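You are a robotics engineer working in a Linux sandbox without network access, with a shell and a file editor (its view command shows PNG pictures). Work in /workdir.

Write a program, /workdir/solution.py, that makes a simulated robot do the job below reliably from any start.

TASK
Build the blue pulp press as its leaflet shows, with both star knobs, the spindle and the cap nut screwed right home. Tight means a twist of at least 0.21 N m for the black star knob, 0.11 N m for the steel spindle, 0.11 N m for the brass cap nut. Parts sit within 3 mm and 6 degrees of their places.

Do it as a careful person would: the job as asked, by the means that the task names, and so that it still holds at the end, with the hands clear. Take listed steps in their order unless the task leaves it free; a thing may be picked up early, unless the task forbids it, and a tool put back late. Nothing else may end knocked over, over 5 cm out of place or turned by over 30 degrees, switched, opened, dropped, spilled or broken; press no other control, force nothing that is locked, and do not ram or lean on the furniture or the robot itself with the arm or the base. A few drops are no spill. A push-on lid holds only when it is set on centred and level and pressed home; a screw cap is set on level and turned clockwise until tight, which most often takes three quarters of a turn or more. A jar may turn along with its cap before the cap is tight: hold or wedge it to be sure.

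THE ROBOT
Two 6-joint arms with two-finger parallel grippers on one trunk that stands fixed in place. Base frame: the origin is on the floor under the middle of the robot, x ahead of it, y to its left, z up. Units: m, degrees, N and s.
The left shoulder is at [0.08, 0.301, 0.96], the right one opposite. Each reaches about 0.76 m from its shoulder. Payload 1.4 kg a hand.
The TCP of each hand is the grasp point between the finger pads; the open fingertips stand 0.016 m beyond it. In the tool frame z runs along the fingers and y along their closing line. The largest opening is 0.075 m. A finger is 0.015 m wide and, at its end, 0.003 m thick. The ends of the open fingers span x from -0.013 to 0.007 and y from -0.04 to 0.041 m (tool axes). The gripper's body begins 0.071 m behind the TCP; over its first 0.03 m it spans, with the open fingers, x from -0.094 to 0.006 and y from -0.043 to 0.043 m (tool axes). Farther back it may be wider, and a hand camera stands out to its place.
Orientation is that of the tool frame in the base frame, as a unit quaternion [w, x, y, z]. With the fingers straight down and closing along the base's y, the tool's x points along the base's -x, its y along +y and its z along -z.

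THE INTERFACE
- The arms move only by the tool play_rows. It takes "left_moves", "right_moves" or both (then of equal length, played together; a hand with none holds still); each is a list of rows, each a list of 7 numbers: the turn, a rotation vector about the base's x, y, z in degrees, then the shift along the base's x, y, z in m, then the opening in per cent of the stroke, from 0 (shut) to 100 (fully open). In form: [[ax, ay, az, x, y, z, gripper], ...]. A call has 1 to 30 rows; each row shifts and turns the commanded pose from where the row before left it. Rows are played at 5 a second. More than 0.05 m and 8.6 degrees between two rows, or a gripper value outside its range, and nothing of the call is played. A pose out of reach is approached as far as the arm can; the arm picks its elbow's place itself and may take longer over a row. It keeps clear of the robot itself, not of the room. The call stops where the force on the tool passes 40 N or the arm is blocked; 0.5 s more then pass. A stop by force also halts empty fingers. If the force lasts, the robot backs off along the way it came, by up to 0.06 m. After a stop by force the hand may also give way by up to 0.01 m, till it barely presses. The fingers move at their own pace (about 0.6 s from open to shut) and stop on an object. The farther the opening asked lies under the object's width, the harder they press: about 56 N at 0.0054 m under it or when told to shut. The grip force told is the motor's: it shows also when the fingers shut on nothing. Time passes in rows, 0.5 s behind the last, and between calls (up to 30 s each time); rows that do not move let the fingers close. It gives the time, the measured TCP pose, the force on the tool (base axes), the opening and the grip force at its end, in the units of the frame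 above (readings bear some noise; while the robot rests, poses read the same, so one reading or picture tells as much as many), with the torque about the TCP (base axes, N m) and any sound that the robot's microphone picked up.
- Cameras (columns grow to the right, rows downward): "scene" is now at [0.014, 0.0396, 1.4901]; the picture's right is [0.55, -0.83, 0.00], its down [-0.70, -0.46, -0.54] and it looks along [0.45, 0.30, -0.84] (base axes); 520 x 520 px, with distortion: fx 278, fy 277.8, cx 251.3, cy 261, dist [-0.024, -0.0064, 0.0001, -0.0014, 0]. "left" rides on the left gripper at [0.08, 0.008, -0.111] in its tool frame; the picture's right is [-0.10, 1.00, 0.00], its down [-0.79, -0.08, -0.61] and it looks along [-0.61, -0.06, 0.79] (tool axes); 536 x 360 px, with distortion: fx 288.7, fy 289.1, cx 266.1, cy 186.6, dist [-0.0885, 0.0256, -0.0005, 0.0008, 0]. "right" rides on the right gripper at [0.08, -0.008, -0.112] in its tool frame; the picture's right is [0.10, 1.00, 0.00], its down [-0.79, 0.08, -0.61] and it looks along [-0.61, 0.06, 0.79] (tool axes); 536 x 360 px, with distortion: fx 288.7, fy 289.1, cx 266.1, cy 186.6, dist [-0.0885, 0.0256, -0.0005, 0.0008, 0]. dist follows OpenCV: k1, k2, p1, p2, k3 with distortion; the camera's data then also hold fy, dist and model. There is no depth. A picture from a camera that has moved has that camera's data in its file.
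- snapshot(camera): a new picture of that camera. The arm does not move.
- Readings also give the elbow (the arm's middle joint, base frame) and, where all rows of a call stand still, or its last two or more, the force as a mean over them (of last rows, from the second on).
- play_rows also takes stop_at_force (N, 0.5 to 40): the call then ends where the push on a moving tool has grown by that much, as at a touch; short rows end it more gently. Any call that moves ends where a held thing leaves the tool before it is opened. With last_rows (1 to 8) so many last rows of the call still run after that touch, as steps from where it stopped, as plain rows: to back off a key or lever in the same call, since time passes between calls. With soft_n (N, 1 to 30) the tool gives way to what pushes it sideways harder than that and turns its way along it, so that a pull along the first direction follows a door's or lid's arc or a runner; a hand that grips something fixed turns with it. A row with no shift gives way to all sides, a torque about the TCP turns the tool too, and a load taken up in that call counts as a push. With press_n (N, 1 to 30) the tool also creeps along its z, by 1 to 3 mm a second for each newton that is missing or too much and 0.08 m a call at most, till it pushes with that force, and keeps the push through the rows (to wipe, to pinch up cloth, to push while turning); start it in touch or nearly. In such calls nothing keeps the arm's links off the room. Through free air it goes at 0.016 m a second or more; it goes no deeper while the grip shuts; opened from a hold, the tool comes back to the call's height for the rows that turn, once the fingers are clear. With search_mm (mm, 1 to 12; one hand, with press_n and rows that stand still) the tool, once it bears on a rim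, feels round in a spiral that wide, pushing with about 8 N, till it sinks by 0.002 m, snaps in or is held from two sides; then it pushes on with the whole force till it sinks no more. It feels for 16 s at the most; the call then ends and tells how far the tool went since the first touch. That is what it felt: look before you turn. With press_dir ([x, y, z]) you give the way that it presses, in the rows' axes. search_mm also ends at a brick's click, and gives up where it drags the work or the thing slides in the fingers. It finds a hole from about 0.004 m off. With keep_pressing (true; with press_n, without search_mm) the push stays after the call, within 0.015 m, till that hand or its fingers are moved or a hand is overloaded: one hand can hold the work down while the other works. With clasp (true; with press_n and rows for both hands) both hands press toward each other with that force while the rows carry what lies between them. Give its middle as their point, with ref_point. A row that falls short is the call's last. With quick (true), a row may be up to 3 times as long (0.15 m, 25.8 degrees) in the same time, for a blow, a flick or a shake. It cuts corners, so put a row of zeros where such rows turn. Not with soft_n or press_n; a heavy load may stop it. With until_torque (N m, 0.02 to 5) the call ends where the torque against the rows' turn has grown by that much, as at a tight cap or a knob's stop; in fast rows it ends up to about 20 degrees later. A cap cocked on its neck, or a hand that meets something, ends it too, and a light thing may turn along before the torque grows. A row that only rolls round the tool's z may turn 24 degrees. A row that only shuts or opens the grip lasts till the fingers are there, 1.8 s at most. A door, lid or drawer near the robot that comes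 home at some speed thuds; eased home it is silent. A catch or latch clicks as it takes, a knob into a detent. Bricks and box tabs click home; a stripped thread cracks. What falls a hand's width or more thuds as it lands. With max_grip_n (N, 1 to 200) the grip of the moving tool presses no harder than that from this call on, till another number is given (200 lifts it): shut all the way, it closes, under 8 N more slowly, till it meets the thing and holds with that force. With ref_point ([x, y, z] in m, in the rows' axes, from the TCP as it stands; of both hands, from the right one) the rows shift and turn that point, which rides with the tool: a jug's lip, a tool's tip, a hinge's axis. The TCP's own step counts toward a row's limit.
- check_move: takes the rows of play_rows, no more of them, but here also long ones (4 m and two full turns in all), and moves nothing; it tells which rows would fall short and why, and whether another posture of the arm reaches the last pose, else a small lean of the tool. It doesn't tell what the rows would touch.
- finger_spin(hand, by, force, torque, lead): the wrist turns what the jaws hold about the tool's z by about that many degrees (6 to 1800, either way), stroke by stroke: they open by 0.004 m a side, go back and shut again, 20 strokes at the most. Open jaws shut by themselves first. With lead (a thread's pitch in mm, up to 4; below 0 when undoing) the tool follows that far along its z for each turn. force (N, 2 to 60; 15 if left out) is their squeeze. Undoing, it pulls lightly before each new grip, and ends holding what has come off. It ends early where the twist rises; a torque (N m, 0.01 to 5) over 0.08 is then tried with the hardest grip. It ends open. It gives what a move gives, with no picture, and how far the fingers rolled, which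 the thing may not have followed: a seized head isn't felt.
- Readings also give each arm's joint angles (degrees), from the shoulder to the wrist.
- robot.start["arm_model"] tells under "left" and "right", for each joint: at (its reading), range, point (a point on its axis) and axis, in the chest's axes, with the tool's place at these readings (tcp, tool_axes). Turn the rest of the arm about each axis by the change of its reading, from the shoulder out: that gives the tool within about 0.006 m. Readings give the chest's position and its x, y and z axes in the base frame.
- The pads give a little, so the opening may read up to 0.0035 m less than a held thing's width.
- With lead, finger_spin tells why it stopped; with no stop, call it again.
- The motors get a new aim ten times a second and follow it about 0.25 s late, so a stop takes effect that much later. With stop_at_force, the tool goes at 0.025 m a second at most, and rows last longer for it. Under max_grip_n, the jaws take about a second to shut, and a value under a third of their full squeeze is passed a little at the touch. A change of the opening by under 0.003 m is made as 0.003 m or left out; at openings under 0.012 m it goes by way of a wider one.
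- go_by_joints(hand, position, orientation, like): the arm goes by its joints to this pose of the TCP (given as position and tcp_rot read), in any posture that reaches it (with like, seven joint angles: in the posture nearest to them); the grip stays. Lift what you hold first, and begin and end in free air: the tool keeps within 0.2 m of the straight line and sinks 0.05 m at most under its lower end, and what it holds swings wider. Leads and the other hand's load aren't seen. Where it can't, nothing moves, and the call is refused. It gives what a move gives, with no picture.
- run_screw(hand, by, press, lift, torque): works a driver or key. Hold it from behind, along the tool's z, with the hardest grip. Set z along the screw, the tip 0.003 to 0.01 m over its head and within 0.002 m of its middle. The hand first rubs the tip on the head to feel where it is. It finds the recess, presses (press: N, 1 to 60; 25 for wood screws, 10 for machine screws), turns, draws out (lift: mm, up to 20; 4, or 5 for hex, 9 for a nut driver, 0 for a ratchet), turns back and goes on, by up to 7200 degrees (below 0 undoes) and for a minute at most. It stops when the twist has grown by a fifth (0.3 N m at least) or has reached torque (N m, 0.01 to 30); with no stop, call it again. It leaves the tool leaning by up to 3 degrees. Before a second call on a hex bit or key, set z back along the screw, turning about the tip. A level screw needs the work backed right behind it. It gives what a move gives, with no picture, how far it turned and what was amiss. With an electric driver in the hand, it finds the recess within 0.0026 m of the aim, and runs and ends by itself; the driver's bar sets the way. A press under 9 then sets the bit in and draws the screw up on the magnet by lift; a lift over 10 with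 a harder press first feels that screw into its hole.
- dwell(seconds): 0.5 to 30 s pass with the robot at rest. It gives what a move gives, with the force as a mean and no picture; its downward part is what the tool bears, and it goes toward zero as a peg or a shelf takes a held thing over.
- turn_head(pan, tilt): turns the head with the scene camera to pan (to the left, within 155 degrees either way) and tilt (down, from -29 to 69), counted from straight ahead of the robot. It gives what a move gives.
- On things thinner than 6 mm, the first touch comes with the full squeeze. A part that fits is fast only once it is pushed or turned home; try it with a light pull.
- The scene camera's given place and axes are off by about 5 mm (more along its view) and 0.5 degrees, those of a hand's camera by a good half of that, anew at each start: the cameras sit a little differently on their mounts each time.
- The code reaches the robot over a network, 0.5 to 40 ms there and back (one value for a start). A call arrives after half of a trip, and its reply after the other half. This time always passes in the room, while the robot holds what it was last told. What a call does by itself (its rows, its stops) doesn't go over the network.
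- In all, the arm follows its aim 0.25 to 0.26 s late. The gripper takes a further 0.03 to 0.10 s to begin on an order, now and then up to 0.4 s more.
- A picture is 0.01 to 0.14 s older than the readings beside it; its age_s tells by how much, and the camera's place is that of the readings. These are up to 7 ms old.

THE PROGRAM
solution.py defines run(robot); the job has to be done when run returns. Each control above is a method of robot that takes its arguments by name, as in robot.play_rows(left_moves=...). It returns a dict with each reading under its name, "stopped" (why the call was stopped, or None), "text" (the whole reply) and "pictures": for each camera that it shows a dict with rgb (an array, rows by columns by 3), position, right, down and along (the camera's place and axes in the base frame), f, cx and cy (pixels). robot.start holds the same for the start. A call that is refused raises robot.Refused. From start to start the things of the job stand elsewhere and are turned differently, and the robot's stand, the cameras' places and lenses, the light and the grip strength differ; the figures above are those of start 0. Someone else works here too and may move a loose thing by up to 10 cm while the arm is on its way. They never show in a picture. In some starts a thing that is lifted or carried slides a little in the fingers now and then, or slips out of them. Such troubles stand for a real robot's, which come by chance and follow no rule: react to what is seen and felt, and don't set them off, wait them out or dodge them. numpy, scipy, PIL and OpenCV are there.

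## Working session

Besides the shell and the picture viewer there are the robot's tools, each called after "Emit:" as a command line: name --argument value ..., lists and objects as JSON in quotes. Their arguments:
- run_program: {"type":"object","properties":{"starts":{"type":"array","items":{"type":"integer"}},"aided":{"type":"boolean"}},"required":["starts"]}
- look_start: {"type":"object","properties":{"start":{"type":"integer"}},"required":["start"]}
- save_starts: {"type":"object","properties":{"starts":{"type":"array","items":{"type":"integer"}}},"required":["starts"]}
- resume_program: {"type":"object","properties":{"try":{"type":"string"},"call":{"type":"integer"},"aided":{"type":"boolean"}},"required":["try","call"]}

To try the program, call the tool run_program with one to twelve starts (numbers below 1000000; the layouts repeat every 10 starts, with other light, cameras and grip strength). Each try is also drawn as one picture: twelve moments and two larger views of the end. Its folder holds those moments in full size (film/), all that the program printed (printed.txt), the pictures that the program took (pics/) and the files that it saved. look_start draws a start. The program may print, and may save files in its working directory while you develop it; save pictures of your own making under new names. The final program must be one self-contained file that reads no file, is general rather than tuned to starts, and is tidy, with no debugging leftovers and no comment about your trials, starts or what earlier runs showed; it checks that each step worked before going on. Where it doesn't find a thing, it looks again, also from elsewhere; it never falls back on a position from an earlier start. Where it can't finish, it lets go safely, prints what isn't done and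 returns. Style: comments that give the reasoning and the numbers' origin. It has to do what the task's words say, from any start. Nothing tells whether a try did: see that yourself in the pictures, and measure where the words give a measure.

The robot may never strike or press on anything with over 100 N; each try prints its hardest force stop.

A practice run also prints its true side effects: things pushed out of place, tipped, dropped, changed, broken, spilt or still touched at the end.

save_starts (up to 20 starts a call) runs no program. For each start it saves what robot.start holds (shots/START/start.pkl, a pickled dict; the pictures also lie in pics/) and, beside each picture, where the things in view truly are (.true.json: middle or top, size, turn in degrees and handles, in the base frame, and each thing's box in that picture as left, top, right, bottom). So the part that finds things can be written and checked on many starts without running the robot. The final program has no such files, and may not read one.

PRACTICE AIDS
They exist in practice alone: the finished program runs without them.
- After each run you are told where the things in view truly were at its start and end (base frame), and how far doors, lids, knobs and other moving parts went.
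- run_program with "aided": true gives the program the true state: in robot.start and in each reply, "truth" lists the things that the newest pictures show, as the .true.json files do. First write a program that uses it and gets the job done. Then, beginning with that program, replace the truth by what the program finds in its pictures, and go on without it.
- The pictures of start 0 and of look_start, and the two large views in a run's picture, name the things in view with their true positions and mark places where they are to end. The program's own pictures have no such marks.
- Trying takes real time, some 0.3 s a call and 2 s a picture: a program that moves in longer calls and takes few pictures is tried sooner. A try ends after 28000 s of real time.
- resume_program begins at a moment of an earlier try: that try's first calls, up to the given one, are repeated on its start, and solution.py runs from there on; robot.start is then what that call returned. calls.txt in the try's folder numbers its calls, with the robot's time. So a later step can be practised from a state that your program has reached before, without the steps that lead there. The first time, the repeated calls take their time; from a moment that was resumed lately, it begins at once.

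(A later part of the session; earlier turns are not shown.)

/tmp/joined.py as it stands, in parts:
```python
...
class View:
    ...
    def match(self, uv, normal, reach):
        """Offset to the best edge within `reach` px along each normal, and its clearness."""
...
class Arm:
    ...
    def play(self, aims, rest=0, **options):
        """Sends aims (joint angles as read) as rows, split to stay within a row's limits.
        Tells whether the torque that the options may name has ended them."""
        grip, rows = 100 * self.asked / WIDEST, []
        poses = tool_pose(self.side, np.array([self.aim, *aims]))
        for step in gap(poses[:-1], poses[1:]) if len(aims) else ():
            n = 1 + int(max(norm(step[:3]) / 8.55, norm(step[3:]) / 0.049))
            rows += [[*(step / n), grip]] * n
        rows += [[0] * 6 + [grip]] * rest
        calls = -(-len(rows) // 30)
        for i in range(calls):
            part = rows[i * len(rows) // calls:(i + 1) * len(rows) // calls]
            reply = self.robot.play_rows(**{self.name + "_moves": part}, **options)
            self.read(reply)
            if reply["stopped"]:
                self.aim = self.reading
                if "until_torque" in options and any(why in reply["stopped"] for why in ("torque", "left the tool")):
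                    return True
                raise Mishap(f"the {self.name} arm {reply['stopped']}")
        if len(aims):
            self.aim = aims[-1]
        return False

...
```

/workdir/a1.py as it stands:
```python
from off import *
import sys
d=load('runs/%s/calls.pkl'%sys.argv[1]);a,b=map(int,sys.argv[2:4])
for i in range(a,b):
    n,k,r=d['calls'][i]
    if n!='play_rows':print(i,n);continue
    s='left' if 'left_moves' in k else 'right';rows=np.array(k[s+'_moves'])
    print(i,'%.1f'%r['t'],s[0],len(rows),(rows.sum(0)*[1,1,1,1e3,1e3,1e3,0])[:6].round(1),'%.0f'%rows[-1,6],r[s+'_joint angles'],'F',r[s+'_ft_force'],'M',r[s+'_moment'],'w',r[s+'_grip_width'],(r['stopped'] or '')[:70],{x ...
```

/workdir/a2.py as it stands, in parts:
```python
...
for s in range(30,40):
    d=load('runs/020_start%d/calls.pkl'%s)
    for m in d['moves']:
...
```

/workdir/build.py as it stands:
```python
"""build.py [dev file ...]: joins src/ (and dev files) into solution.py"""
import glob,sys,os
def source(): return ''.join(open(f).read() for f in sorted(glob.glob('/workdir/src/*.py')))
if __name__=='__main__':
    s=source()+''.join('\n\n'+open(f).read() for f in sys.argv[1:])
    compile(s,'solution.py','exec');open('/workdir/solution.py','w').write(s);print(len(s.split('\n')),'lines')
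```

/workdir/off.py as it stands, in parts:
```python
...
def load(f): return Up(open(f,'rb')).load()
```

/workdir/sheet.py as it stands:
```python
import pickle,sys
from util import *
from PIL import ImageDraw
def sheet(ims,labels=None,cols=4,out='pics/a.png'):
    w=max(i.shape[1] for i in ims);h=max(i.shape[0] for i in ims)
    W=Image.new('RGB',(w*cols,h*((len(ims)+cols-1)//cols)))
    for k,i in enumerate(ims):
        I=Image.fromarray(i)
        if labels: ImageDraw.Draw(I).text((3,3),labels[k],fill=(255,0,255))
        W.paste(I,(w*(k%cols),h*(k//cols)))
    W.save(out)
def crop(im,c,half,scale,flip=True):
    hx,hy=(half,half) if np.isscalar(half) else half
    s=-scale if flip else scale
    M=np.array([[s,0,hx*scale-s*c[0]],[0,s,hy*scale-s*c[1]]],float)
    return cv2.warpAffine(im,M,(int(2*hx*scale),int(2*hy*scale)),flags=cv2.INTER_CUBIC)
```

```bash
cd /workdir && cat > a3.py <<'EOF'
from off import *
import collections,re
for s in range(30,40):
    d=load('runs/020_start%d/calls.pkl'%s);C=collections.OrderedDict()
    for i,(n,k,r) in enumerate(d['calls']):
        if n!='play_rows':continue
        t=r['text'].split('\n')
        for l in t:
            if re.match(r'(t|left_\w+|right_\w+|left_joint angles|right_joint angles|chest \w+|head pan, tilt|truth)\b.*:',l) and len(l.split(':')[0])<22: continue
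            C.setdefault(re.sub(r'-?[\d.]+','N',l)[:230],[]).append(i)
    print(s)
    for k,v in C.items(): print('   ',len(v),v[:8],k)
    if s==30: print(r.keys())
EOF
python3 a3.py | cut -c1-330
```

```text
30
    1768 [0, 3, 5, 7, 9, 11, 13, 15] left joints allow a turn about the tool's z of: [N, N]
    64 [1, 16, 18, 20, 22, 24, 26, 28] right joints allow a turn about the tool's z of: [N, N]
    1 [11] left hand out of reach, approached as far as the arm can: row N (row N: the arm would meet the robot's body; short by N m and N degrees)
    6 [240, 1442, 1490, 1589, 1648, 1658] stopped in row N (left hand): the held thing left the tool; the commanded pose is now the measured one
    97 [787, 797, 807, 813, 851, 866, 879, 889] stopped in row N (left hand): the torque grew by the amount asked; the commanded pose is now the measured one
    55 [2136, 2137, 2138, 2139, 2141, 2142, 2144, 2145] stops so far: N, the hardest at N N
    3 [2136, 2153, 2187] stopped in row N (left hand): the force on the tool passed its limit at N N (the readings are from after the stop); the commanded pose is now the measured one
dict_keys(['stopped', 'text', 't', 'left_position', 'left_tcp_rot', 'left_ft_force', 'left_moment', 'left_grip_width', 'left_gripper_force', 'left_joint angles', 'left_elbow', 'right_position', 'right_tcp_rot', 'right_ft_force', 'right_moment', 'right_grip_width', 'right_gripper_force', 'right_joint angles', 'right_elbow', "left
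31
    265 [0, 3, 5, 6, 8, 9, 11, 12] left joints allow a turn about the tool's z of: [N, N]
    989 [1, 19, 21, 22, 24, 26, 28, 30] right joints allow a turn about the tool's z of: [N, N]
    17 [944, 965, 1005, 1036, 1057, 1084, 1100, 1116] stopped in row N (right hand): the torque grew by the amount asked; the commanded pose is now the measured one
    5 [952, 1001, 1045, 1048, 1051] right hand out of reach, approached as far as the arm can: row N (row N: joint N at its end (N is at the shoulder); short by N m and N degrees)
32
    255 [0, 3, 5, 7, 9, 11, 13, 15] left joints allow a turn about the tool's z of: [N, N]
    671 [1, 17, 19, 20, 22, 23, 25, 27] right joints allow a turn about the tool's z of: [N, N]
    3 [826, 842, 860] stopped in row N (left hand): the torque grew by the amount asked; the commanded pose is now the measured one
    5 [832, 835, 836, 855, 866] left hand out of reach, approached as far as the arm can: row N (row N: the arm can't take that pose from this posture; short by N m and N degrees)
    7 [938, 940, 943, 947, 951, 954, 955] right hand out of reach, approached as far as the arm can: row N (row N: the arm can't take that pose from this posture; short by N m and N degrees)
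    5 [958, 959, 960, 962, 965] right hand out of reach, approached as far as the arm can: row N (row N: the arm is stretched; short by N m and N degrees)
    2 [979, 982] right hand out of reach, approached as far as the arm can: row N (row N: joint N at its end (N is at the shoulder); short by N m and N degrees)
    165 [981, 982, 983, 984, 986, 987, 989, 990] stops so far: N, the hardest at N N
    1 [981] stopped in row N (right hand): the force on the tool passed its limit at N N (the readings are from after the stop); the commanded pose is now the measured one
    1 [1159] heard: thud, thud, thud, thud
    1 [1162] stopped in row N (right hand): the arm was blocked; the commanded pose is now the measured one
    1 [1163] stopped in row N (right hand): the held thing left the tool; the commanded pose is now the measured one
33
    400 [0, 3, 5, 7, 9, 11, 13, 15] left joints allow a turn about the tool's z of: [N, N]
    431 [1, 16, 18, 20, 21, 23, 25, 27] right joints allow a turn about the tool's z of: [N, N]
    14 [518, 538, 564, 579, 595, 601, 612, 618] stopped in row N (left hand): the torque grew by the amount asked; the commanded pose is now the measured one
    1 [546] left hand out of reach, approached as far as the arm can: row N (row N: joint N at its end (N is at the shoulder); short by N m and N degrees)
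    6 [842, 908, 939, 967, 978, 1001] stopped in row N (right hand): the torque grew by the amount asked; the commanded pose is now the measured one
    1 [866] right hand out of reach, approached as far as the arm can: row N (row N: joint N at its end (N is at the shoulder); short by N m and N degrees)
34
    651 [0, 3, 5, 7, 9, 11, 13, 15] left joints allow a turn about the tool's z of: [N, N]
    254 [1, 16, 18, 20, 21, 23, 25, 27] right joints allow a turn about the tool's z of: [N, N]
    7 [656, 667, 808, 839, 890, 913, 934] stopped in row N (left hand): the torque grew by the amount asked; the commanded pose is now the measured one
    6 [727, 815, 848, 922, 943, 956] left hand out of reach, approached as far as the arm can: row N (row N: joint N at its end (N is at the shoulder); short by N m and N degrees)
    1 [787] stopped in row N (left hand): the held thing left the tool; the commanded pose is now the measured one
    15 [982, 985, 988, 991, 995, 996, 998, 999] right hand out of reach, approached as far as the arm can: row N (row N: the arm can't take that pose from this posture; short by N m and N degrees)
    6 [1023, 1027, 1028, 1029, 1031, 1034] right hand out of reach, approached as far as the arm can: row N (row N: joint N at its end (N is at the shoulder); short by N m and N degrees)
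    49 [1066, 1067, 1068, 1069, 1071, 1073, 1075, 1077] stops so far: N, the hardest at N N
    1 [1066] stopped in row N (right hand): the force on the tool passed its limit at N N (the readings are from after the stop); the commanded pose is now the measured one
35
    160 [0, 3, 5, 7, 9, 11, 13, 15] left joints allow a turn about the tool's z of: [N, N]
    210 [1, 16, 18, 20, 22, 23, 25, 27] right joints allow a turn about the tool's z of: [N, N]
    1 [491] heard: thud
    1 [491] stopped in row N (right hand): the held thing left the tool; the commanded pose is now the measured one
36
    1342 [0, 3, 5, 7, 9, 10, 12, 14] left joints allow a turn about the tool's z of: [N, N]
    118 [1, 17, 19, 21, 23, 25, 27, 29] right joints allow a turn about the tool's z of: [N, N]
    97 [670, 681, 709, 720, 726, 737, 753, 764] stopped in row N (left hand): the torque grew by the amount asked; the commanded pose is now the measured one
    1 [902] left hand out of reach, approached as far as the arm can: row N (row N: the arm can't take that pose from this posture; short by N m and N degrees)
37
    524 [0, 3, 5, 7, 9, 11, 13, 14] left joints allow a turn about the tool's z of: [N, N]
    194 [1, 17, 19, 21, 23, 25, 27, 28] right joints allow a turn about the tool's z of: [N, N]
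    3 [542, 605, 627] stopped in row N (left hand): the torque grew by the amount asked; the commanded pose is now the measured one
    68 [581, 614, 639, 642, 651, 703, 705, 709] left hand out of reach, approached as far as the arm can: row N (row N: joint N at its end (N is at the shoulder); short by N m and N degrees)
    4 [666, 667, 669, 670] left hand out of reach, approached as far as the arm can: row N (row N: the arm is stretched; short by N m and N degrees)
    17 [676, 678, 681, 685, 687, 691, 787, 789] left hand out of reach, approached as far as the arm can: row N (row N: the arm can't take that pose from this posture; short by N m and N degrees)
    1 [915] left hand out of reach, approached as far as the arm can: row N (row N: the arm would meet the robot's body; short by N m and N degrees)
    3 [961, 962, 963] stops so far: N, the hardest at N N
    1 [961] stopped in row N (left hand): the force on the tool passed its limit at N N (the readings are from after the stop); the commanded pose is now the measured one
38
    130 [0, 3, 5, 7, 8, 10, 11, 13] left joints allow a turn about the tool's z of: [N, N]
    733 [1, 18, 20, 22, 24, 26, 28, 30] right joints allow a turn about the tool's z of: [N, N]
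    1 [612] stopped in row N (left hand): the torque grew by the amount asked; the commanded pose is now the measured one
    1 [618] left hand out of reach, approached as far as the arm can: row N (row N: the arm is stretched; short by N m and N degrees)
    15 [641, 657, 714, 729, 740, 808, 886, 898] stopped in row N (right hand): the torque grew by the amount asked; the commanded pose is now the measured one
    1 [684] stopped in row N (right hand): the held thing left the tool; the commanded pose is now the measured one
    2 [780, 1011] right hand out of reach, approached as far as the arm can: row N (row N: the arm can't take that pose from this posture; short by N m and N degrees)
    3 [858, 893, 988] right hand out of reach, approached as far as the arm can: row N (row N: joint N at its end (N is at the shoulder); short by N m and N degrees)
39
    690 [0, 3, 5, 7, 9, 11, 13, 15] left joints allow a turn about the tool's z of: [N, N]
    31 [1, 16, 18, 20, 22, 24, 26, 28] right joints allow a turn about the tool's z of: [N, N]
    10 [609, 615, 644, 670, 731, 742, 753, 764] stopped in row N (left hand): the torque grew by the amount asked; the commanded pose is now the measured one
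    1 [762] left hand out of reach, approached as far as the arm can: row N (row N: joint N at its end (N is at the shoulder); short by N m and N degrees)
```

```bash
cd /workdir && cat > a4.py <<'EOF'
from off import *
import re
for s,I in ((37,[581,614,639,666,676]),(32,[832,835,938,940,958]),(30,[11,240,1442,1490]),(34,[727,982]),(38,[618,684])):
    d=load('runs/020_start%d/calls.pkl'%s)
    for i in I:
        n,k,r=d['calls'][i];print(s,i,[l for l in r['text'].split('\n') if 'reach' in l or 'stopped' in l],len(list(k.values())[0]))
print(r['text'][:1500]);print(r.keys())
EOF
python3 a4.py | cut -c1-600; python3 a1.py 020_start37 536 560 | cut -c1-250
```

```text
37 581 ['left hand out of reach, approached as far as the arm can: row 5 (row 5: joint 4 at its end (1 is at the shoulder); short by 0.006 m and 0.0 degrees)'] 12
37 614 ['left hand out of reach, approached as far as the arm can: row 1 (row 1: joint 4 at its end (1 is at the shoulder); short by 0.008 m and 1.0 degrees)'] 1
37 639 ['left hand out of reach, approached as far as the arm can: row 1 (row 1: joint 4 at its end (1 is at the shoulder); short by 0.016 m and 2.0 degrees)'] 8
37 666 ['left hand out of reach, approached as far as the arm can: row 5 (row 5: the arm is stretched; short by 0.009 m and 3.0 degrees)'] 18
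37 676 ["left hand out of reach, approached as far as the arm can: row 8 (row 8: the arm can't take that pose from this posture; short by 0.005 m and 1.0 degrees)"] 14
32 832 ["left hand out of reach, approached as far as the arm can: row 1 (row 1: the arm can't take that pose from this posture; short by 0.006 m and 2.0 degrees)"] 24
32 835 ["left hand out of reach, approached as far as the arm can: row 10 (row 10: the arm can't take that pose from this posture; short by 0.001 m and 5.0 degrees)"] 16
32 938 ["right hand out of reach, approached as far as the arm can: row 1 (row 1: the arm can't take that pose from this posture; short by 0.013 m and 1.0 degrees)"] 10
32 940 ["right hand out of reach, approached as far as the arm can: row 1 (row 1: the arm can't take that pose from this posture; short by 0.009 m and 6.0 degrees)"] 23
32 958 ['right hand out of reach, approached as far as the arm can: row 1 (row 1: the arm is stretched; short by 0.013 m and 3.0 degrees)'] 17
30 11 ["left hand out of reach, approached as far as the arm can: row 11 (row 11: the arm would meet the robot's body; short by 0.008 m and 1.0 degrees)"] 17
30 240 ['stopped in row 1 (left hand): the held thing left the tool; the commanded pose is now the measured one'] 1
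30 1442 ['stopped in row 27 (left hand): the held thing left the tool; the commanded pose is now the measured one'] 29
30 1490 ['stopped in row 25 (left hand): the held thing left the tool; the commanded pose is now the measured one'] 29
34 727 ['left hand out of reach, approached as far as the arm can: row 4 (row 4: joint 4 at its end (1 is at the shoulder); short by 0.008 m and 0.0 degrees)'] 15
34 982 ["right hand out of reach, approached as far as the arm can: row 1 (row 1: the arm can't take that pose from this posture; short by 0.011 m and 1.0 degrees)"] 19
38 618 ['left hand out of reach, approached as far as the arm can: row 1 (row 1: the arm is stretched; short by 0.02 m and 3.0 degrees)'] 3
38 684 ['stopped in row 12 (right hand): the held thing left the tool; the commanded pose is now the measured one'] 23
t: 1213.8
left_position: [0.2049, 0.3018, 1.1313]
left_tcp_rot: [0.298, -0.015, 0.954, 0.011]
left_ft_force: [0.4, 0.2, 0.0]
left_moment: [0.0, -0.04, 0.02]
left_grip_width: 0.012
left_gripper_force: 0.1
left_joint angles: [1.6, -35.5, 0.0, 94.1, 86.8, 92.6, 2.5]
left_elbow: [-0.0732, 0.3039, 1.1751]
right_position: [0.5587, -0.0368, 0.9367]
right_tcp_rot: [0.543, -0.066, 0.833, 0.082]
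right_ft_force: [-0.3, 0.3, 1.0]
right_moment: [-0.05, 0.02, 0.02]
right_grip_width: 0.0007
right_gripper_force: 0.1
right_joint angles: [32.0, 28.0, 0.0, 104.0, -17.4, 107.2, 11.8]
right_elbow: [0.1821, -0.224, 1.1929]
right joints allow a turn about the tool's z of: [100.0, -130.0]
chest position: [-0.0, -0.0001, 0.9599]
chest axes: [[1.0, 0.0, 0.0], [0.0, 1.0, 0.0], [0.0, 0.0, 1.0]]
head pan, tilt: [-14.0, 61.9]
stopped in row 12 (right hand): the held thing left the tool; the commanded pose is now the measured one
dict_keys(['stopped', 'text', 't', 'left_position', 'left_tcp_rot', 'left_ft_force', 'left_moment', 'left_grip_width', 'left_gripper_force', 'left_joint angles', 'left_elbow', 'right_position', 'right_tcp_rot', 'right_ft_force', 'right_moment', 'right_grip_width', 'right_gripper_force', 'right_joint angles', 'right_elbow', "right joints allow a turn about the tool's z of", 'chest position', 'chest axes', 'head pan, tilt', 'stopped in row 12 (right hand)', 'truth'])
536 1001.0 l 26 [  -5.6    4.4 -136.5    2.1   12.4  -21.5] 0 [13.2, 42.9, 0.0, 62.6, 63.0, 47.2, -72.7] F [-5.8, -1.1, -1.0] M [-0.03, 0.1, 0.06] w 0.0325  {'until_torque': 0.12}
537 1002.3 l 1 [0. 0. 0. 0. 0. 0.] 61 [13.3, 42.8, 0.0, 62.6, 63.0, 47.2, -72.7] F [0.5, 0.0, 0.3] M [0.02, 0.01, -0.02] w 0.0454  {'max_grip_n': 200}
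538 1008.6 l 29 [  0.4  -5.8 135.   -3.2 -14.5  13.5] 61 [34.3, 42.9, 0.0, 61.5, 65.1, 134.5, 72.9] F [-6.2, 6.5, -1.9] M [-0.08, 0.05, -0.05] w 0.0454  
539 1009.6 l 2 [0. 0. 0. 0. 0. 0.] 61 [34.4, 43.0, 0.0, 61.5, 65.2, 134.5, 73.0] F [-5.4, 6.3, -1.6] M [-0.08, 0.02, -0.05] w 0.0454  
540 snapshot
541 1011.6 l 1 [0. 0. 0. 0. 0. 0.] 0 [34.4, 43.4, 0.0, 60.7, 65.4, 134.8, 73.4] F [-3.4, 4.3, -0.1] M [-0.06, 0.04, -0.04] w 0.032  {'max_grip_n': 15}
542 1020.2 l 27 [  -7.8    5.1 -134.8    3.3   14.   -13.7] 0 [14.5, 33.5, 0.0, 78.9, 43.1, 52.6, -52.4] F [3.8, 0.0, 3.5] M [0.07, -0.24, -0.09] w 0.032 stopped in row 24 (left hand): the torque grew by the amount asked; th {'until_torque': 0.12}
543 1021.5 l 1 [0. 0. 0. 0. 0. 0.] 61 [14.4, 33.5, 0.0, 78.9, 43.1, 52.6, -52.2] F [-0.4, -0.2, 0.5] M [0.01, -0.01, -0.01] w 0.0461  {'max_grip_n': 200}
544 1027.2 l 26 [  1.9  -4.  119.5  -1.9  -7.6   0.6] 61 [33.7, 46.7, 0.0, 54.8, 70.6, 134.3, 75.4] F [-6.3, 5.7, -2.0] M [-0.09, 0.02, -0.06] w 0.0461  
545 1028.1 l 2 [0. 0. 0. 0. 0. 0.] 61 [33.7, 46.7, 0.0, 54.8, 70.7, 134.3, 75.5] F [-6.5, 6.9, -2.0] M [-0.05, 0.03, -0.03] w 0.0461  
546 snapshot
547 1029.6 l 3 [-1.   1.   0.4 -1.3 -1.5  7. ] 61 [33.7, 46.8, 0.0, 53.0, 72.7, 134.3, 75.9] F [-5.2, 6.2, -3.3] M [0.01, -0.06, -0.02] w 0.0461  
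548 1030.7 l 3 [  0.1   0.9   1.8  -4.4  -1.9 -11.3] 61 [33.9, 48.6, 0.0, 51.4, 75.3, 134.3, 79.3] F [-5.1, 5.2, -1.6] M [0.0, 0.01, -0.09] w 0.0461  
549 1031.8 l 3 [-0.9 -1.2  0.5  1.7 -3.8 14.7] 61 [34.1, 49.6, 0.0, 45.9, 78.8, 134.2, 80.2] F [-2.5, 2.6, -0.1] M [-0.01, 0.0, 0.0] w 0.0461  
550 1032.9 l 3 [  1.8   2.5   1.5   0.3   9.6 -11.5] 61 [33.8, 53.1, 0.0, 43.0, 82.6, 134.3, 80.9] F [-7.1, 5.0, -1.3] M [0.01, -0.04, -0.04] w 0.0461  
551 1033.6 l 1 [-0.3 -0.4  1.6  1.6  2.2  8.2] 61 [33.7, 54.1, 0.0, 38.3, 85.3, 134.3, 82.2] F [-6.7, 4.7, -1.3] M [-0.01, -0.01, -0.01] w 0.0461  
552 1034.7 l 1 [0. 0. 0. 0. 0. 0.] 0 [33.7, 54.8, 0.0, 37.2, 86.6, 134.3, 82.8] F [-7.5, 5.5, -0.1] M [0.03, -0.03, -0.08] w 0.0318  {'max_grip_n': 45}
553 1039.8 l 21 [ -2.5  -1.8 -21.8  -4.    1.   -3.6] 0 [33.0, 33.5, 0.0, 76.4, 46.7, 130.0, 54.5] F [3.8, -4.9, 5.4] M [0.18, 0.08, 0.05] w 0.0317  {'until_torque': 0.29}
554 1044.7 l 22 [ -0.5   0.2 -44.2  -2.1   6.5  -4. ] 0 [25.7, 20.4, 0.0, 99.5, 16.3, 99.4, 8.5] F [3.3, -2.0, 4.9] M [-0.04, 0.1, 0.12] w 0.0315  {'until_torque': 0.29}
555 1045.6 l 1 [0. 0. 0. 0. 0. 0.] 61 [25.5, 20.4, 0.0, 100.3, 16.3, 99.2, 7.8] F [2.7, -1.5, 1.9] M [0.0, -0.01, 0.05] w 0.0466  {'max_grip_n': 200}
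556 1049.3 l 16 [  2.6  -3.7  59.6   7.  -14.2   2.3] 61 [34.0, 45.5, 0.0, 56.3, 69.3, 134.2, 74.9] F [-6.0, 5.3, -1.6] M [-0.08, 0.0, -0.04] w 0.0466  
557 1051.0 l 1 [0. 0. 0. 0. 0. 0.] 0 [34.0, 45.7, 0.0, 56.1, 69.7, 134.7, 75.2] F [-4.8, 5.1, -0.4] M [-0.18, -0.1, -0.03] w 0.0318  {'max_grip_n': 15}
558 1058.8 l 28 [  -7.4    4.9 -134.4    3.4   16.7  -15.8] 0 [13.4, 41.8, 0.0, 64.3, 60.7, 47.1, -70.4] F [-7.1, -0.5, 0.9] M [0.03, 0.09, 0.06] w 0.0318  {'until_torque': 0.12}
559 1059.7 l 1 [0. 0. 0. 0. 0. 0.] 61 [13.0, 42.3, 0.0, 64.3, 61.3, 47.1, -71.1] F [-3.5, -0.4, -0.6] M [-0.08, 0.0, 0.06] w 0.0459  {'max_grip_n': 200}
```

```bash
cd /workdir && grep -n "" runs/020_start39/dev.txt | sed -n '/checkpoint yoke/,$p' | cut -d: -f2- | cut -c1-200 | head -150
```

```text
== checkpoint yoke 469 t 835.0 wall 1539 cpu 111 MB 390
[469] plan knob 0.83 0 40 7.50 7.50 True
[473] eye #71 0.58
[475] eye #72 0.61
   trim [[-2.0,1.1,0.7 -0.3,1.2,1.8]] rot [-0.3 -0.  -1. ]
   trim [[3.5,1.1,3.0 1.2,0.7,0.9 -1.3,0.4,-1.7 -0.6,0.2,-0.8]] rot [-0.5  0.3  0.7]
[483] grip [ 0.5 -0.3 -0.8  1.3 -0.1  2.3] 0.0322
[485] hold #73 0.83 inhand [-0.9  0.4 11.3] 41.50
[490] sight #74 0.76 0.74 inhand [-1.1  0.2 11.6] 41.50
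   trim [[0.5,-0.0,-1.9 -0.0,-0.5,-2.0 0.1,-0.4,-1.6]] rot [-0.2  0.1  0.4]
[496] sight #75 0.77 0.76 inhand [-1.   0.1 11.5] 41.50
[496] miss [-0.1  0.1  0.8 -0.3 -0.6 -2.6] 0.93
   trim [[-0.3,-0.6,-2.6 0.0,-0.5,-0.6 -0.1,-0.6,-0.8 -0.0,-0.5,-0.6 0.2,-0.5,1.9 -0.4,0.6,1.3 -0.3,0.5,0.6 -0.3,0.1,0.6]] rot [ 0.  -0.4  1. ]
[506] sight #76 0.76 0.76 inhand [-1.2  0.2 11.7] 41.30
[506] miss [ 0.2 -0.3  0.8 -0.8  0.4  0.2] 0.56
   trim [[-0.8,0.4,0.2 -0.4,-1.0,0.4 -0.6,-0.8,-0.2 -0.2,-0.3,0.0]] rot [ 0.8 -0.7 -0.3]
[512] sight #77 0.75 0.76 inhand [-1.1  0.2 11.6] 41.40
[512] miss [ 0.7 -0.8  0.4 -0.3 -0.3 -0.1] 0.72
[513] depth 0.0068 [ 1.1 -1.8  2.1  0.2 -0.  -9.2]
   trim [[0.2,-0.0,0.0]] rot [ 1.1 -1.9  0.4]
[515] seat [ 1.2 -2.1  2.2  0.6  0.1 -7.5]
[520] sight #78 0.77 0.63
[520] set knob [-0.11  0.33 -0.46] 1.50 -2.10 0.63
[520] strokes knob 0.49 0 10 120.00 135.00
[523] eye #79 0.62
[525] eye #80 0.64
   trim [[-0.9,-0.4,6.0 1.0,0.8,3.7]] rot [-0.1  1.   2.5]
   trim [[-1.1,-0.7,0.8]] rot [-0.4  0.5  0. ]
[532] stroke 0 False False 137.00 [ 0.1 -0.3 -0.6 -0.  -0.4  0.5] 0.0324 0.0072
[534] back [-0.1  0.5  0.4  1.9  0.2 -3.7]
[536] eye #81 0.64
[536] high [  -0.    -0.  -137.6   -0.1   -0.5    6.9]
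[539] stroke 1 False False 134.67 [-0.2 -0.3 -0.7  0.1 -0.7 -1.6] 0.0320 0.0069
[542] back [-0.2  0.6 -0.3 -5.5 -0.8  2.1]
   trim [[-5.6,-0.8,2.1 -4.5,-0.7,-2.2 -0.7,-0.4,0.1]] rot [-0.2 -0.   1.5]
[548] stroke 2 False False 132.71 [ 0.1 -0.  -0.7  0.6 -0.5  0.6] 0.0324 0.0064
[551] back [-0.6  1.3 -0.  -6.9 -1.3 -4.6]
   trim [[-7.1,-1.4,-4.6 -0.0,-0.4,1.1]] rot [-0.4 -0.2  1.2]
[556] stroke 3 False False 133.18 [-0.1 -0.1 -0.6  0.8 -0.6  1.2] 0.0320 0.0059
[559] back [ 0.1 -0.2  0.1  6.7  1.8 -1.2]
[561] eye #82 0.67
[561] high [  0.    0.  180.   -0.3  -0.5   5.5]
   trim [[6.3,1.7,-1.7 0.3,0.5,-1.4]] rot [-0.1  1.2 -0.9]
[566] stroke 4 False False 135.16 [-0.3 -0.4 -0.8 -0.8 -1.7 -2. ] 0.0327 0.0055
[569] back [ 0.5 -1.9  0.   6.4  1.4  8.3]
   trim [[6.7,1.4,8.3 2.7,-0.1,-0.4 0.7,-0.2,-0.8]] rot [ 0.2  0.4 -1.5]
[575] stroke 5 False False 135.65 [-0.2 -0.1 -0.8 -0.2 -0.7 -0.3] 0.0320 0.0050
[578] back [ 0.3  0.4 -0.3 -3.7 -0.1 -0.7]
   trim [[-3.7,-0.1,-0.7 1.4,0.7,-1.4]] rot [0.3 0.2 0.6]
[583] stroke 6 False False 133.78 [-0.4 -0.1 -0.6  0.2 -0.9 -1.1] 0.0327 0.0046
[586] back [-0.3  1.7  0.3 -1.7  1.2 -9.4]
[588] eye #83 0.53
[588] high [  0.    0.  136.   -0.3  -0.7   4. ]
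   trim [[-1.5,0.6,-10.0 1.9,1.4,-6.3 1.6,1.6,-1.1]] rot [ 0.1  0.2 -1.6]
[594] stroke 7 False False 135.85 [-1.1 -0.8 -0.8  0.7 -3.1 -2.1] 0.0320 0.0040
[597] back [ 0.3 -1.  -0.2  2.9  1.9  5.5]
   trim [[3.1,1.9,5.5 0.8,1.5,-2.7 -0.1,1.6,-2.6 -0.1,-0.1,-2.7 0.3,0.3,-2.2]] rot [ 0.1  0.7 -1.9]
[605] stroke 8 False False 136.22 [-0.7 -0.4 -0.7 -0.3 -1.8 -3.3] 0.0327 0.0035
[608] back [-0.3  0.3 -0.2 -2.5 -0.7 -0.8]
   ! play_rows stopped in row 3 (left hand): the torque grew by the amount asked; the commanded pose is now the measured one [] None [([-0.04, 0.17, -0.09], [-0.7, 1.0, 0.3])]
[610] stroke 9 False True 1.95 [   0.5    1.  -133.5   -0.7    1.4   -0.6] 0.0320 0.0031
[612] back [-0.1 -0.8 -1.2 -2.1 -1.  -1.4]
[614] eye #84 0.57
[614] high [  -0.    -0.  -132.6   -0.3   -0.8    3.1]
   ! play_rows stopped in row 5 (left hand): the torque grew by the amount asked; the commanded pose is now the measured one [] None [([-0.09, 0.25, -0.11], [0.2, -0.2, 0.5])]
[616] stroke 10 True True 1.68 [ -0.7  -0.4 -59.7  -1.6  -1.4  -0.7] 0.0315 0.0031
[618] back [ 0.5 -0.  -0.5 -0.6  0.7 -2.3]
[620] eye #85 0.60
[620] high [  -0.    -0.  -135.1   -0.3   -0.8    3.3]
[622] stroke 11 True False 58.74 [-0.1 -0.4 -2.   1.1 -0.1 -2.3] 0.0317 0.0033
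[624] back [ 0.  -0.  -0.4 -0.  -0.3 -1.2]
[627] stroke 12 False False 133.71 [-1.3 -0.3 -2.  -0.8 -1.  -1.2] 0.0320 0.0031
[630] back [ 0.2 -0.1 -0.1  0.8  0.4 -1.2]
[632] eye #86 0.66
[632] high [ 0.   0.  28.4 -0.2 -0.8  2.8]
[635] stroke 13 False False 133.50 [-1.2 -0.7 -2.  -0.2 -1.4 -0. ] 0.0324 0.0028
[637] back [ 0.1 -0.2  0.2  0.9 -0.5 -0.6]
[640] stroke 14 False False 133.28 [-1.  -0.9 -2.3 -1.  -0.7 -0.2] 0.0320 0.0023
[643] back [-0.3 -0.1  0.   1.1 -0.1  0.4]
   ! play_rows stopped in row 4 (left hand): the torque grew by the amount asked; the commanded pose is now the measured one [] None [([-0.11, -0.17, -0.08], [0.5, 1.1, 3.6])]
[645] stroke 15 False True 4.37 [  -0.8   -0.7 -131.2   -1.3    2.6    0. ] 0.0327 0.0019
[647] back [-0.6  0.7 -1.  -2.5 -1.5 -0.2]
[649] eye #87 0.61
[649] high [  0.    0.  115.1  -0.2  -0.7   1.8]
   trim [[-2.8,-1.5,0.0 -2.8,-1.5,0.3 -2.3,-1.4,-0.3 -1.6,-0.5,-0.2]] rot [-0.6  0.7  0.2]
[655] stroke 16 True False 57.61 [-0.1 -0.4 -2.7 -0.5 -0.2 -0.2] 0.0322 0.0018
[657] back [-0.3 -0.2 -0.2  1.4  1.   0.7]
[660] stroke 17 False False 133.17 [-0.8 -0.9 -2.7  0.4 -1.7  1.2] 0.0327 0.0016
[662] back [ 0.2  0.  -0.1  1.   1.3 -1.1]
[665] stroke 18 False False 132.80 [-0.6 -0.6 -2.8  0.  -1.8 -0.7] 0.0320 0.0011
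[667] back [-0.  -0.3  0.1  2.1  1.2 -0.7]
[669] eye #88 0.66
[669] high [  0.    0.  157.1  -0.2  -0.7   0.5]
   ! play_rows stopped in row 4 (left hand): the torque grew by the amount asked; the commanded pose is now the measured one [] None [([-0.05, -0.45, -0.03], [0.4, -0.4, 0.9])]
[671] stroke 19 True True 0.18 [  0.   -0.4 -60.1  -1.6   1.6  -0.4] 0.0322 0.0005
[673] back [ 0.   0.6  1.3 -3.1 -0.3 -0.2]
[675] eye #89 0.60
[675] high [  0.    0.  154.2  -0.2  -0.6   0.3]
[677] sight #90 0.88 0.84
[677] set knob [-0.41 -0.86  1.32] 1.64 155.65 0.84
   truth [([0.688, 0.064, 0.75], 40.0, 0), ([0.428, 0.364, 0.911], 110.0, 0)]
   truth [([0.688, 0.064, 0.75], 40.0, 0), ([0.428, 0.364, 0.911], 110.0, 0)]
== checkpoint knob 677 t 1272.7 wall 2823 cpu 127 MB 390
[677] plan knob 0.49 0 50 37.50 22.50 True
[680] eye #91 0.66
[682] eye #92 0.84
   trim [[-1.2,2.3,-0.0 1.9,2.7,4.7 0.9,0.6,3.5 2.0,0.5,3.2 0.8,-0.5,4.8]] rot [0.7 0.9 2.1]
   trim [[8.3,-2.9,-1.0 4.5,-1.0,3.9 -2.9,2.6,-8.6 1.3,-0.4,4.5 -10.0,4.9,-22.8 2.2,-1.2,4.0 1.9,-0.9,4.1]] rot [-0.3  2.2  0.8]
[696] grip [ 0.3 -2.3 -0.8 -2.1  0.3 -4.4] 0.0324
[698] hold #93 0.86 inhand [-3.5 -0.   5.3] 52.10
[703] sight #94 0.72 0.79 inhand [-3.4  0.1  5.3] 52.10
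   trim [[0.2,-0.3,-0.4]] rot [-0.2 -1.3  0. ]
[706] sight #95 0.71 0.78 inhand [-3.5  0.1  5.4] 52.10
[706] miss [-0.2 -1.2 -0.3  0.3 -0.4 -0.2] 0.61
[707] depth 0.0093 [-0.  -2.3 13.1  0.4 -0.2 -6.7]
   trim [[0.4,-0.2,0.0]] rot [-0.3 -2.2  0. ]
[709] seat [-0.1 -2.3 13.2  0.3 -0.2 -6.5]
[714] sight #96 0.71 0.72
[714] set knob [-0.17 -0.13 -0.34] 1.29 -13.71 0.72
[714] strokes knob 0.48 0 40 105.00 135.00
[718] eye #97 0.59
[720] eye #98 0.61
   trim [[-1.5,1.6,1.4 0.3,0.7,1.3 1.5,0.0,-2.9 -3.0,1.1,-8.7 -0.6,0.4,-4.9 -0.7,1.3,-1.5]] rot [-1.7 -4.1 -4.1]
   trim [[-0.1,0.6,-1.5 -0.8,0.8,-1.4 -0.3,-0.4,-0.5]] rot [-0.1 -0.1 -0.1]
   ! play_rows stopped in row 4 (left hand): the torque grew by the amount asked; the commanded pose is now the measured one [] None [([-0.08, -0.18, 0.13], [4.1, -2.8, 3.3])]
[732] stroke 0 False True -8.90 [  -1.5   -0.2 -128.    -0.6    6.5   -2.3] 0.0322 0.0066
[734] back [ 0.7 -0.1  2.  -0.9  0.6  0.7]
[736] eye #99 0.63
[736] high [  0.    0.  -22.2   0.1   0.    7.1]
   trim [[0.4,3.0,2.0 -1.5,3.9,-2.3 2.3,1.5,6.3 0.1,2.0,1.7 -2.6,2.2,0.2]] rot [0.5 0.2 6.6]
   ! play_rows stopped in row 5 (left hand): the torque grew by the amount asked; the commanded pose is now the measured one [] None [([-0.45, -0.75, -0.47], [0.7, 0.4, 2.3])]
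[743] stroke 1 True True -0.67 [ -0.6  -1.4 -53.6  -3.1   6.4   1.5] 0.0317 0.0071
[745] back [-0.9 -0.7  1.2 -1.4  1.3  5.9]
[747] eye #100 0.67
[747] high [  0.    0.  -16.7  -0.    0.2   7.3]
[750] stroke 2 True False 59.36 [-0.2  0.3  0.3 -2.5  0.7  4.7] 0.0320 0.0073
[752] back [-0.   0.3 -0.3 -0.7  0.6 -2.2]
   ! play_rows stopped in row 22 (left hand): the torque grew by the amount asked; the commanded pose is now the measured one [] None [([0.13, -0.07, -0.11], [2.7, -0.1, 2.4])]
[754] stroke 3 False True 104.85 [  0.7  -0.9 -30.6   2.    4.9  -1.7] 0.0324 0.0071
[756] back [ 0.1 -1.  -3.3 -0.1 -2.3 -1.6]
[758] eye #101 0.76
[758] high [  0.    0.  169.4   0.1   0.1   6.5]
   trim [[0.5,-3.0,-0.9 -0.3,-2.1,-8.7 2.6,-1.7,0.1 -1.4,1.6,-14.5 5.5,-0.1,1.4]] rot [-0.7 -5.6 -9.8]
   ! play_rows stopped in row 12 (left hand): the torque grew by the amount asked; the commanded pose is now the measured one [] None [([0.01, 0.19, 0.02], [-1.4, 0.2, 0.5])]
[765] stroke 4 True True 9.04 [ -0.6  -1.3 -61.4  -1.9   5.8  -0.9] 0.0315 0.0065
[767] back [ 0.3 -0.2 -0.2  0.6  1.3 -2.9]
[769] eye #102 0.79
[769] high [  0.    0.  163.3   0.1   0.    6.6]
[772] stroke 5 True False 60.16 [ 0.1  0.2 -0.4  0.6  0.2 -4.3] 0.0315 0.0066
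[774] back [ 0.  -0.2 -0.   0.7  0.9 -3.4]
```

```bash
cd /workdir && grep -n "" runs/020_start36/dev.txt | sed -n '/checkpoint yoke/,$p' | cut -d: -f2- | grep -v "trim\|back\|eye" | sed 's/play_rows stopped in row/row/; s/(left hand): the torque grew by the amount asked; the commanded pose is now the measured one .. None//' | cut -c1-120 | awk 'NR<=110'
```

```text
== checkpoint yoke 605 t 1022.3 wall 1753 cpu 135 MB 388
[605] plan knob 0.78 0 45 7.50 22.50 True
[623] grip [-0.3 -1.2 -0.8  0.8 -2.1  5.5] 0.0319
[625] hold #88 0.79 inhand [ 3.5 -0.1 10. ] 47.00
[632] sight #89 0.70 0.75 inhand [4.6 0.  8.2] 47.20
[638] sight #90 0.69 0.77 inhand [4.8 0.2 7.9] 47.10
[638] miss [ 0.4 -0.7 -2.7 -0.7 -0.4 -3.6] 0.94
[643] sight #91 0.71 0.74 inhand [4.8 0.1 7.9] 47.20
[643] miss [ 0.4 -1.5 -2.8 -0.  -0.5  0.5] 0.75
[644] depth 0.0053 [  0.1  -2.  -20.1   0.2  -0.5 -10.7]
[646] seat [  0.   -2.4 -20.    1.1  -0.5  -8.3]
[651] sight #92 0.70 0.66
[651] set knob [-0.45  0.78  0.18] 2.56 17.60 0.66
[651] strokes knob 0.48 0 25 142.50 135.00
[665] stroke 0 False False 139.66 [-0.  -0.1 -0.4  0.1  0.2 -0.3] 0.0322 0.0066
[669] high [  -0.    -0.  -114.    -0.3    0.1    6.4]
   ! row 4  [([0.04, 0.01, -0.07], [-6.2, 1.6, -3.0])]
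[671] stroke 1 False True 5.58 [   0.5    0.1 -129.5    2.3    6.5    1.9] 0.0328 0.0064
[675] high [  -0.    -0.  -123.    -0.5   -0.2    6.2]
   ! row 7  [([0.05, -0.04, -0.07], [-7.7, 4.2, -3.7])]
[682] stroke 2 True True 2.83 [ -0.9  -1.8 -68.1  -1.5   3.5 -13.9] 0.0314 0.0062
[686] high [  -0.    -0.  -121.9   -0.8   -0.4    6.3]
[692] mishap the fingers missed the knob
[694] strokes knob 0.48 0 30 142.50 135.00
   ! row 23  [([0.02, 0.12, 0.03], [1.1, 0.3, 0.8])]
[710] stroke 0 False True 134.51 [-1.  -0.  -1.3 -0.2 -0.  -3.1] 0.0322 0.0068
[714] high [  0.    0.  105.6  -1.   -0.7   7.4]
[717] stroke 1 True False 60.66 [-0.3  0.7  0.3 -0.1 -0.3  3.3] 0.0322 0.0074
   ! row 3  [([0.17, 0.04, -0.07], [-5.2, 2.1, -3.7])]
[721] stroke 2 False True 3.14 [   0.5    0.7 -132.2    1.9    6.8    1.5] 0.0325 0.0072
[725] high [ 0.   0.  41.4 -1.1 -0.8  7.4]
   ! row 4  [([0.17, 0.14, -0.05], [-4.0, 1.2, -3.6])]
[727] stroke 3 True True 1.51 [ -0.2   0.1 -60.2  -2.7   2.3  -3.2] 0.0322 0.0074
[731] high [ 0.   0.  37.8 -1.  -0.8  7. ]
   ! row 5  [([0.06, -0.19, -0.05], [-7.6, 3.1, -2.1])]
[738] stroke 4 True True 1.31 [ -1.   -0.6 -60.3  -2.5   1.9  -4.3] 0.0325 0.0070
[742] high [ 0.   0.  46.8 -1.2 -0.5  7. ]
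[750] stroke 5 True False 61.41 [-0.4  0.5 -0.4  0.3  0.2 -1.8] 0.0325 0.0070
   ! row 4  [([-0.12, -0.21, -0.03], [-6.9, 3.7, -2.0])]
[754] stroke 6 False True 3.54 [  -1.1   -0.3 -131.6    2.1    8.7    4.1] 0.0328 0.0068
[758] high [  0.    0.  -28.4  -1.1  -0.8   7.2]
[761] stroke 7 True False 59.87 [-0.1  1.  -2.2 -2.5 -0.9 -0. ] 0.0322 0.0072
   ! row 4  [([0.01, -0.11, -0.07], [-5.0, 2.9, -1.3])]
[765] stroke 8 False True 5.33 [   0.6    0.1 -130.9    2.5    7.7    1. ] 0.0328 0.0070
[769] high [ -0.   -0.  -93.   -1.3  -1.1   7.1]
[772] stroke 9 True False 58.96 [-0.2  0.8 -2.  -0.  -1.1 -1.2] 0.0319 0.0071
[776] high [  -0.    -0.  -152.2   -1.6   -1.2    7. ]
[778] stroke 10 False False 133.36 [-0.2  0.5 -2.1 -1.4 -2.   1.2] 0.0325 0.0070
   ! row 4  [([0.0, 0.0, -0.08], [-4.5, 3.2, -1.8])]
[782] stroke 11 False True 5.17 [   0.8    0.1 -130.1    2.6    8.4   -0.5] 0.0322 0.0066
[786] high [ 0.   0.  67.2 -1.5 -1.3  6.6]
   ! row 5  [([0.06, 0.16, -0.07], [-2.1, 1.7, -0.1])]
[788] stroke 12 True True 2.10 [ -0.3   0.3 -58.4  -2.1   2.9  -1.5] 0.0322 0.0066
[792] high [ 0.   0.  64.6 -1.6 -1.2  6.8]
   ! row 4  [([-0.17, -0.38, 0.04], [3.5, -2.8, 4.2])]
[794] stroke 13 True True -2.31 [  0.9  -0.  -60.7  -1.1   5.1  -3.3] 0.0322 0.0068
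[798] high [ 0.   0.  64.5 -1.7 -1.1  6.6]
   ! row 4  [([0.03, 0.53, 0.1], [6.8, -2.8, 5.2])]
[800] stroke 14 True True -1.12 [  0.7   0.7 -56.9  -1.    4.4  -4.7] 0.0316 0.0066
[804] high [ 0.   0.  61.9 -1.5 -1.   6.3]
   ! row 5  [([0.0, -0.28, -0.02], [-0.7, 0.2, 1.3])]
[806] stroke 15 True True -1.35 [  0.5   0.1 -58.1  -0.8   5.3  -0.4] 0.0316 0.0063
[810] high [ 0.   0.  67.6 -1.5 -1.1  6.4]
   ! row 4  [([0.03, -0.21, 0.02], [0.8, 0.2, 1.7])]
[812] stroke 16 True True -0.69 [  0.1   0.6 -59.1  -2.1   3.5   1.5] 0.0316 0.0064
[816] high [ 0.   0.  68.1 -1.4 -1.2  6.3]
   ! row 4  [([-0.07, -0.39, -0.03], [-1.1, -0.5, 1.7])]
[823] stroke 17 True True -0.0121 [ -0.2   0.6 -58.5  -2.1   4.2  -4.1] 0.0316 0.0063
[827] high [ 0.   0.  71.1 -1.6 -1.2  6.7]
   ! row 4  [([-0.1, 0.01, -0.09], [-3.4, 2.7, -0.5])]
[829] stroke 18 True True 1.86 [ -0.   -0.3 -58.2  -1.6   3.8  -0.5] 0.0316 0.0067
[833] high [ 0.   0.  69.6 -1.5 -1.3  6.6]
   ! row 4  [([0.06, 0.21, -0.07], [-5.1, 2.6, -0.9])]
[835] stroke 19 True True 1.98 [ -0.5   0.4 -59.2  -2.2   2.    0.7] 0.0319 0.0066
[839] high [ 0.   0.  69.7 -1.6 -1.4  6.8]
   ! row 5  [([0.2, 0.45, -0.07], [-4.2, 2.3, -2.3])]
[841] stroke 20 True True 2.57 [ -0.2  -0.1 -58.4  -1.8   3.9   1. ] 0.0322 0.0068
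[845] high [ 0.   0.  68.2 -1.6 -1.5  6.8]
   ! row 5  [([0.18, 0.31, -0.07], [-3.5, 3.3, 0.8])]
[849] stroke 21 True True 2.34 [ -0.1   0.3 -59.4  -1.8   2.9  -4.4] 0.0322 0.0068
[853] high [ 0.   0.  67.2 -1.8 -1.4  6.8]
   ! row 5  [([0.06, 0.0, -0.1], [-3.1, 2.1, 0.0])]
[857] stroke 22 True True 2.48 [  0.6   0.  -60.7  -0.2   5.5  -2.2] 0.0325 0.0068
[861] high [ 0.   0.  64.  -1.8 -1.4  6.8]
   ! row 4  [([-0.17, -0.29, -0.03], [-1.3, -0.1, 2.4])]
[863] stroke 23 True True 0.0583 [  0.8   0.5 -60.5  -2.9   3.2  -2.8] 0.0325 0.0068
[867] high [ 0.   0.  64.3 -1.9 -1.5  7. ]
   ! row 4  [([0.01, -0.13, 0.0], [1.9, -1.8, 0.9])]
[869] stroke 24 True True -1.16 [ -0.1   0.1 -59.2  -2.8   2.9   0.8] 0.0322 0.0070
[873] high [ 0.   0.  64.9 -2.  -1.6  7. ]
   ! row 5  [([-0.01, -0.06, 0.05], [-0.3, 0.8, -0.1])]
[875] stroke 25 True True -0.73 [ -0.1   0.1 -58.3  -1.8   4.2   0.7] 0.0322 0.0070
[879] high [ 0.   0.  65.3 -1.8 -1.6  6.6]
   ! row 4  [([-0.15, -0.33, -0.08], [0.7, 0.2, 1.8])]
[886] stroke 26 True True -0.47 [ -0.4   0.1 -59.   -2.4   4.    1.6] 0.0322 0.0066
[890] high [ 0.   0.  67.7 -1.8 -1.6  6.8]
[896] stroke 27 True False 58.59 [-0.1  0.5  0.4  1.3 -1.4 -0.8] 0.0322 0.0068
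[900] high [ 0.   0.   8.7 -2.  -1.8  6.5]
   ! row 4  [([0.16, 0.11, -0.1], [-4.6, 2.3, -1.4])]
[902] stroke 28 False True 10.64 [   0.9    0.1 -124.7    2.7    7.7    2.1] 0.0328 0.0065
[906] high [ 0.   0.  -2.8 -1.9 -1.8  6.8]
   ! row 4  [([0.1, 0.19, -0.05], [-2.3, 2.5, -0.3])]
[908] stroke 29 True True 2.48 [ -0.1   0.5 -58.2  -2.6   2.   -0.3] 0.0322 0.0068
[912] high [ 0.   0.  -1.5 -2.  -2.   6.8]
[915] stroke 30 True False 60.46 [-0.6  0.1 -0.6  3.1 -1.7 -1.5] 0.0322 0.0068
[919] high [  0.    0.  -61.9  -2.3  -2.1   6.8]
   ! row 22  [([0.02, 0.16, -0.09], [2.7, -0.4, 2.0])]
[921] stroke 31 False True 133.22 [-1.   0.5 -2.7 -2.1 -3.  -3.3] 0.0322 0.0068
[925] high [  0.    0.  166.5  -2.2  -2.4   6.3]
[928] stroke 32 True False 59.49 [-0.1  0.4 -0.7  1.9 -1.5 -0.3] 0.0316 0.0063
```

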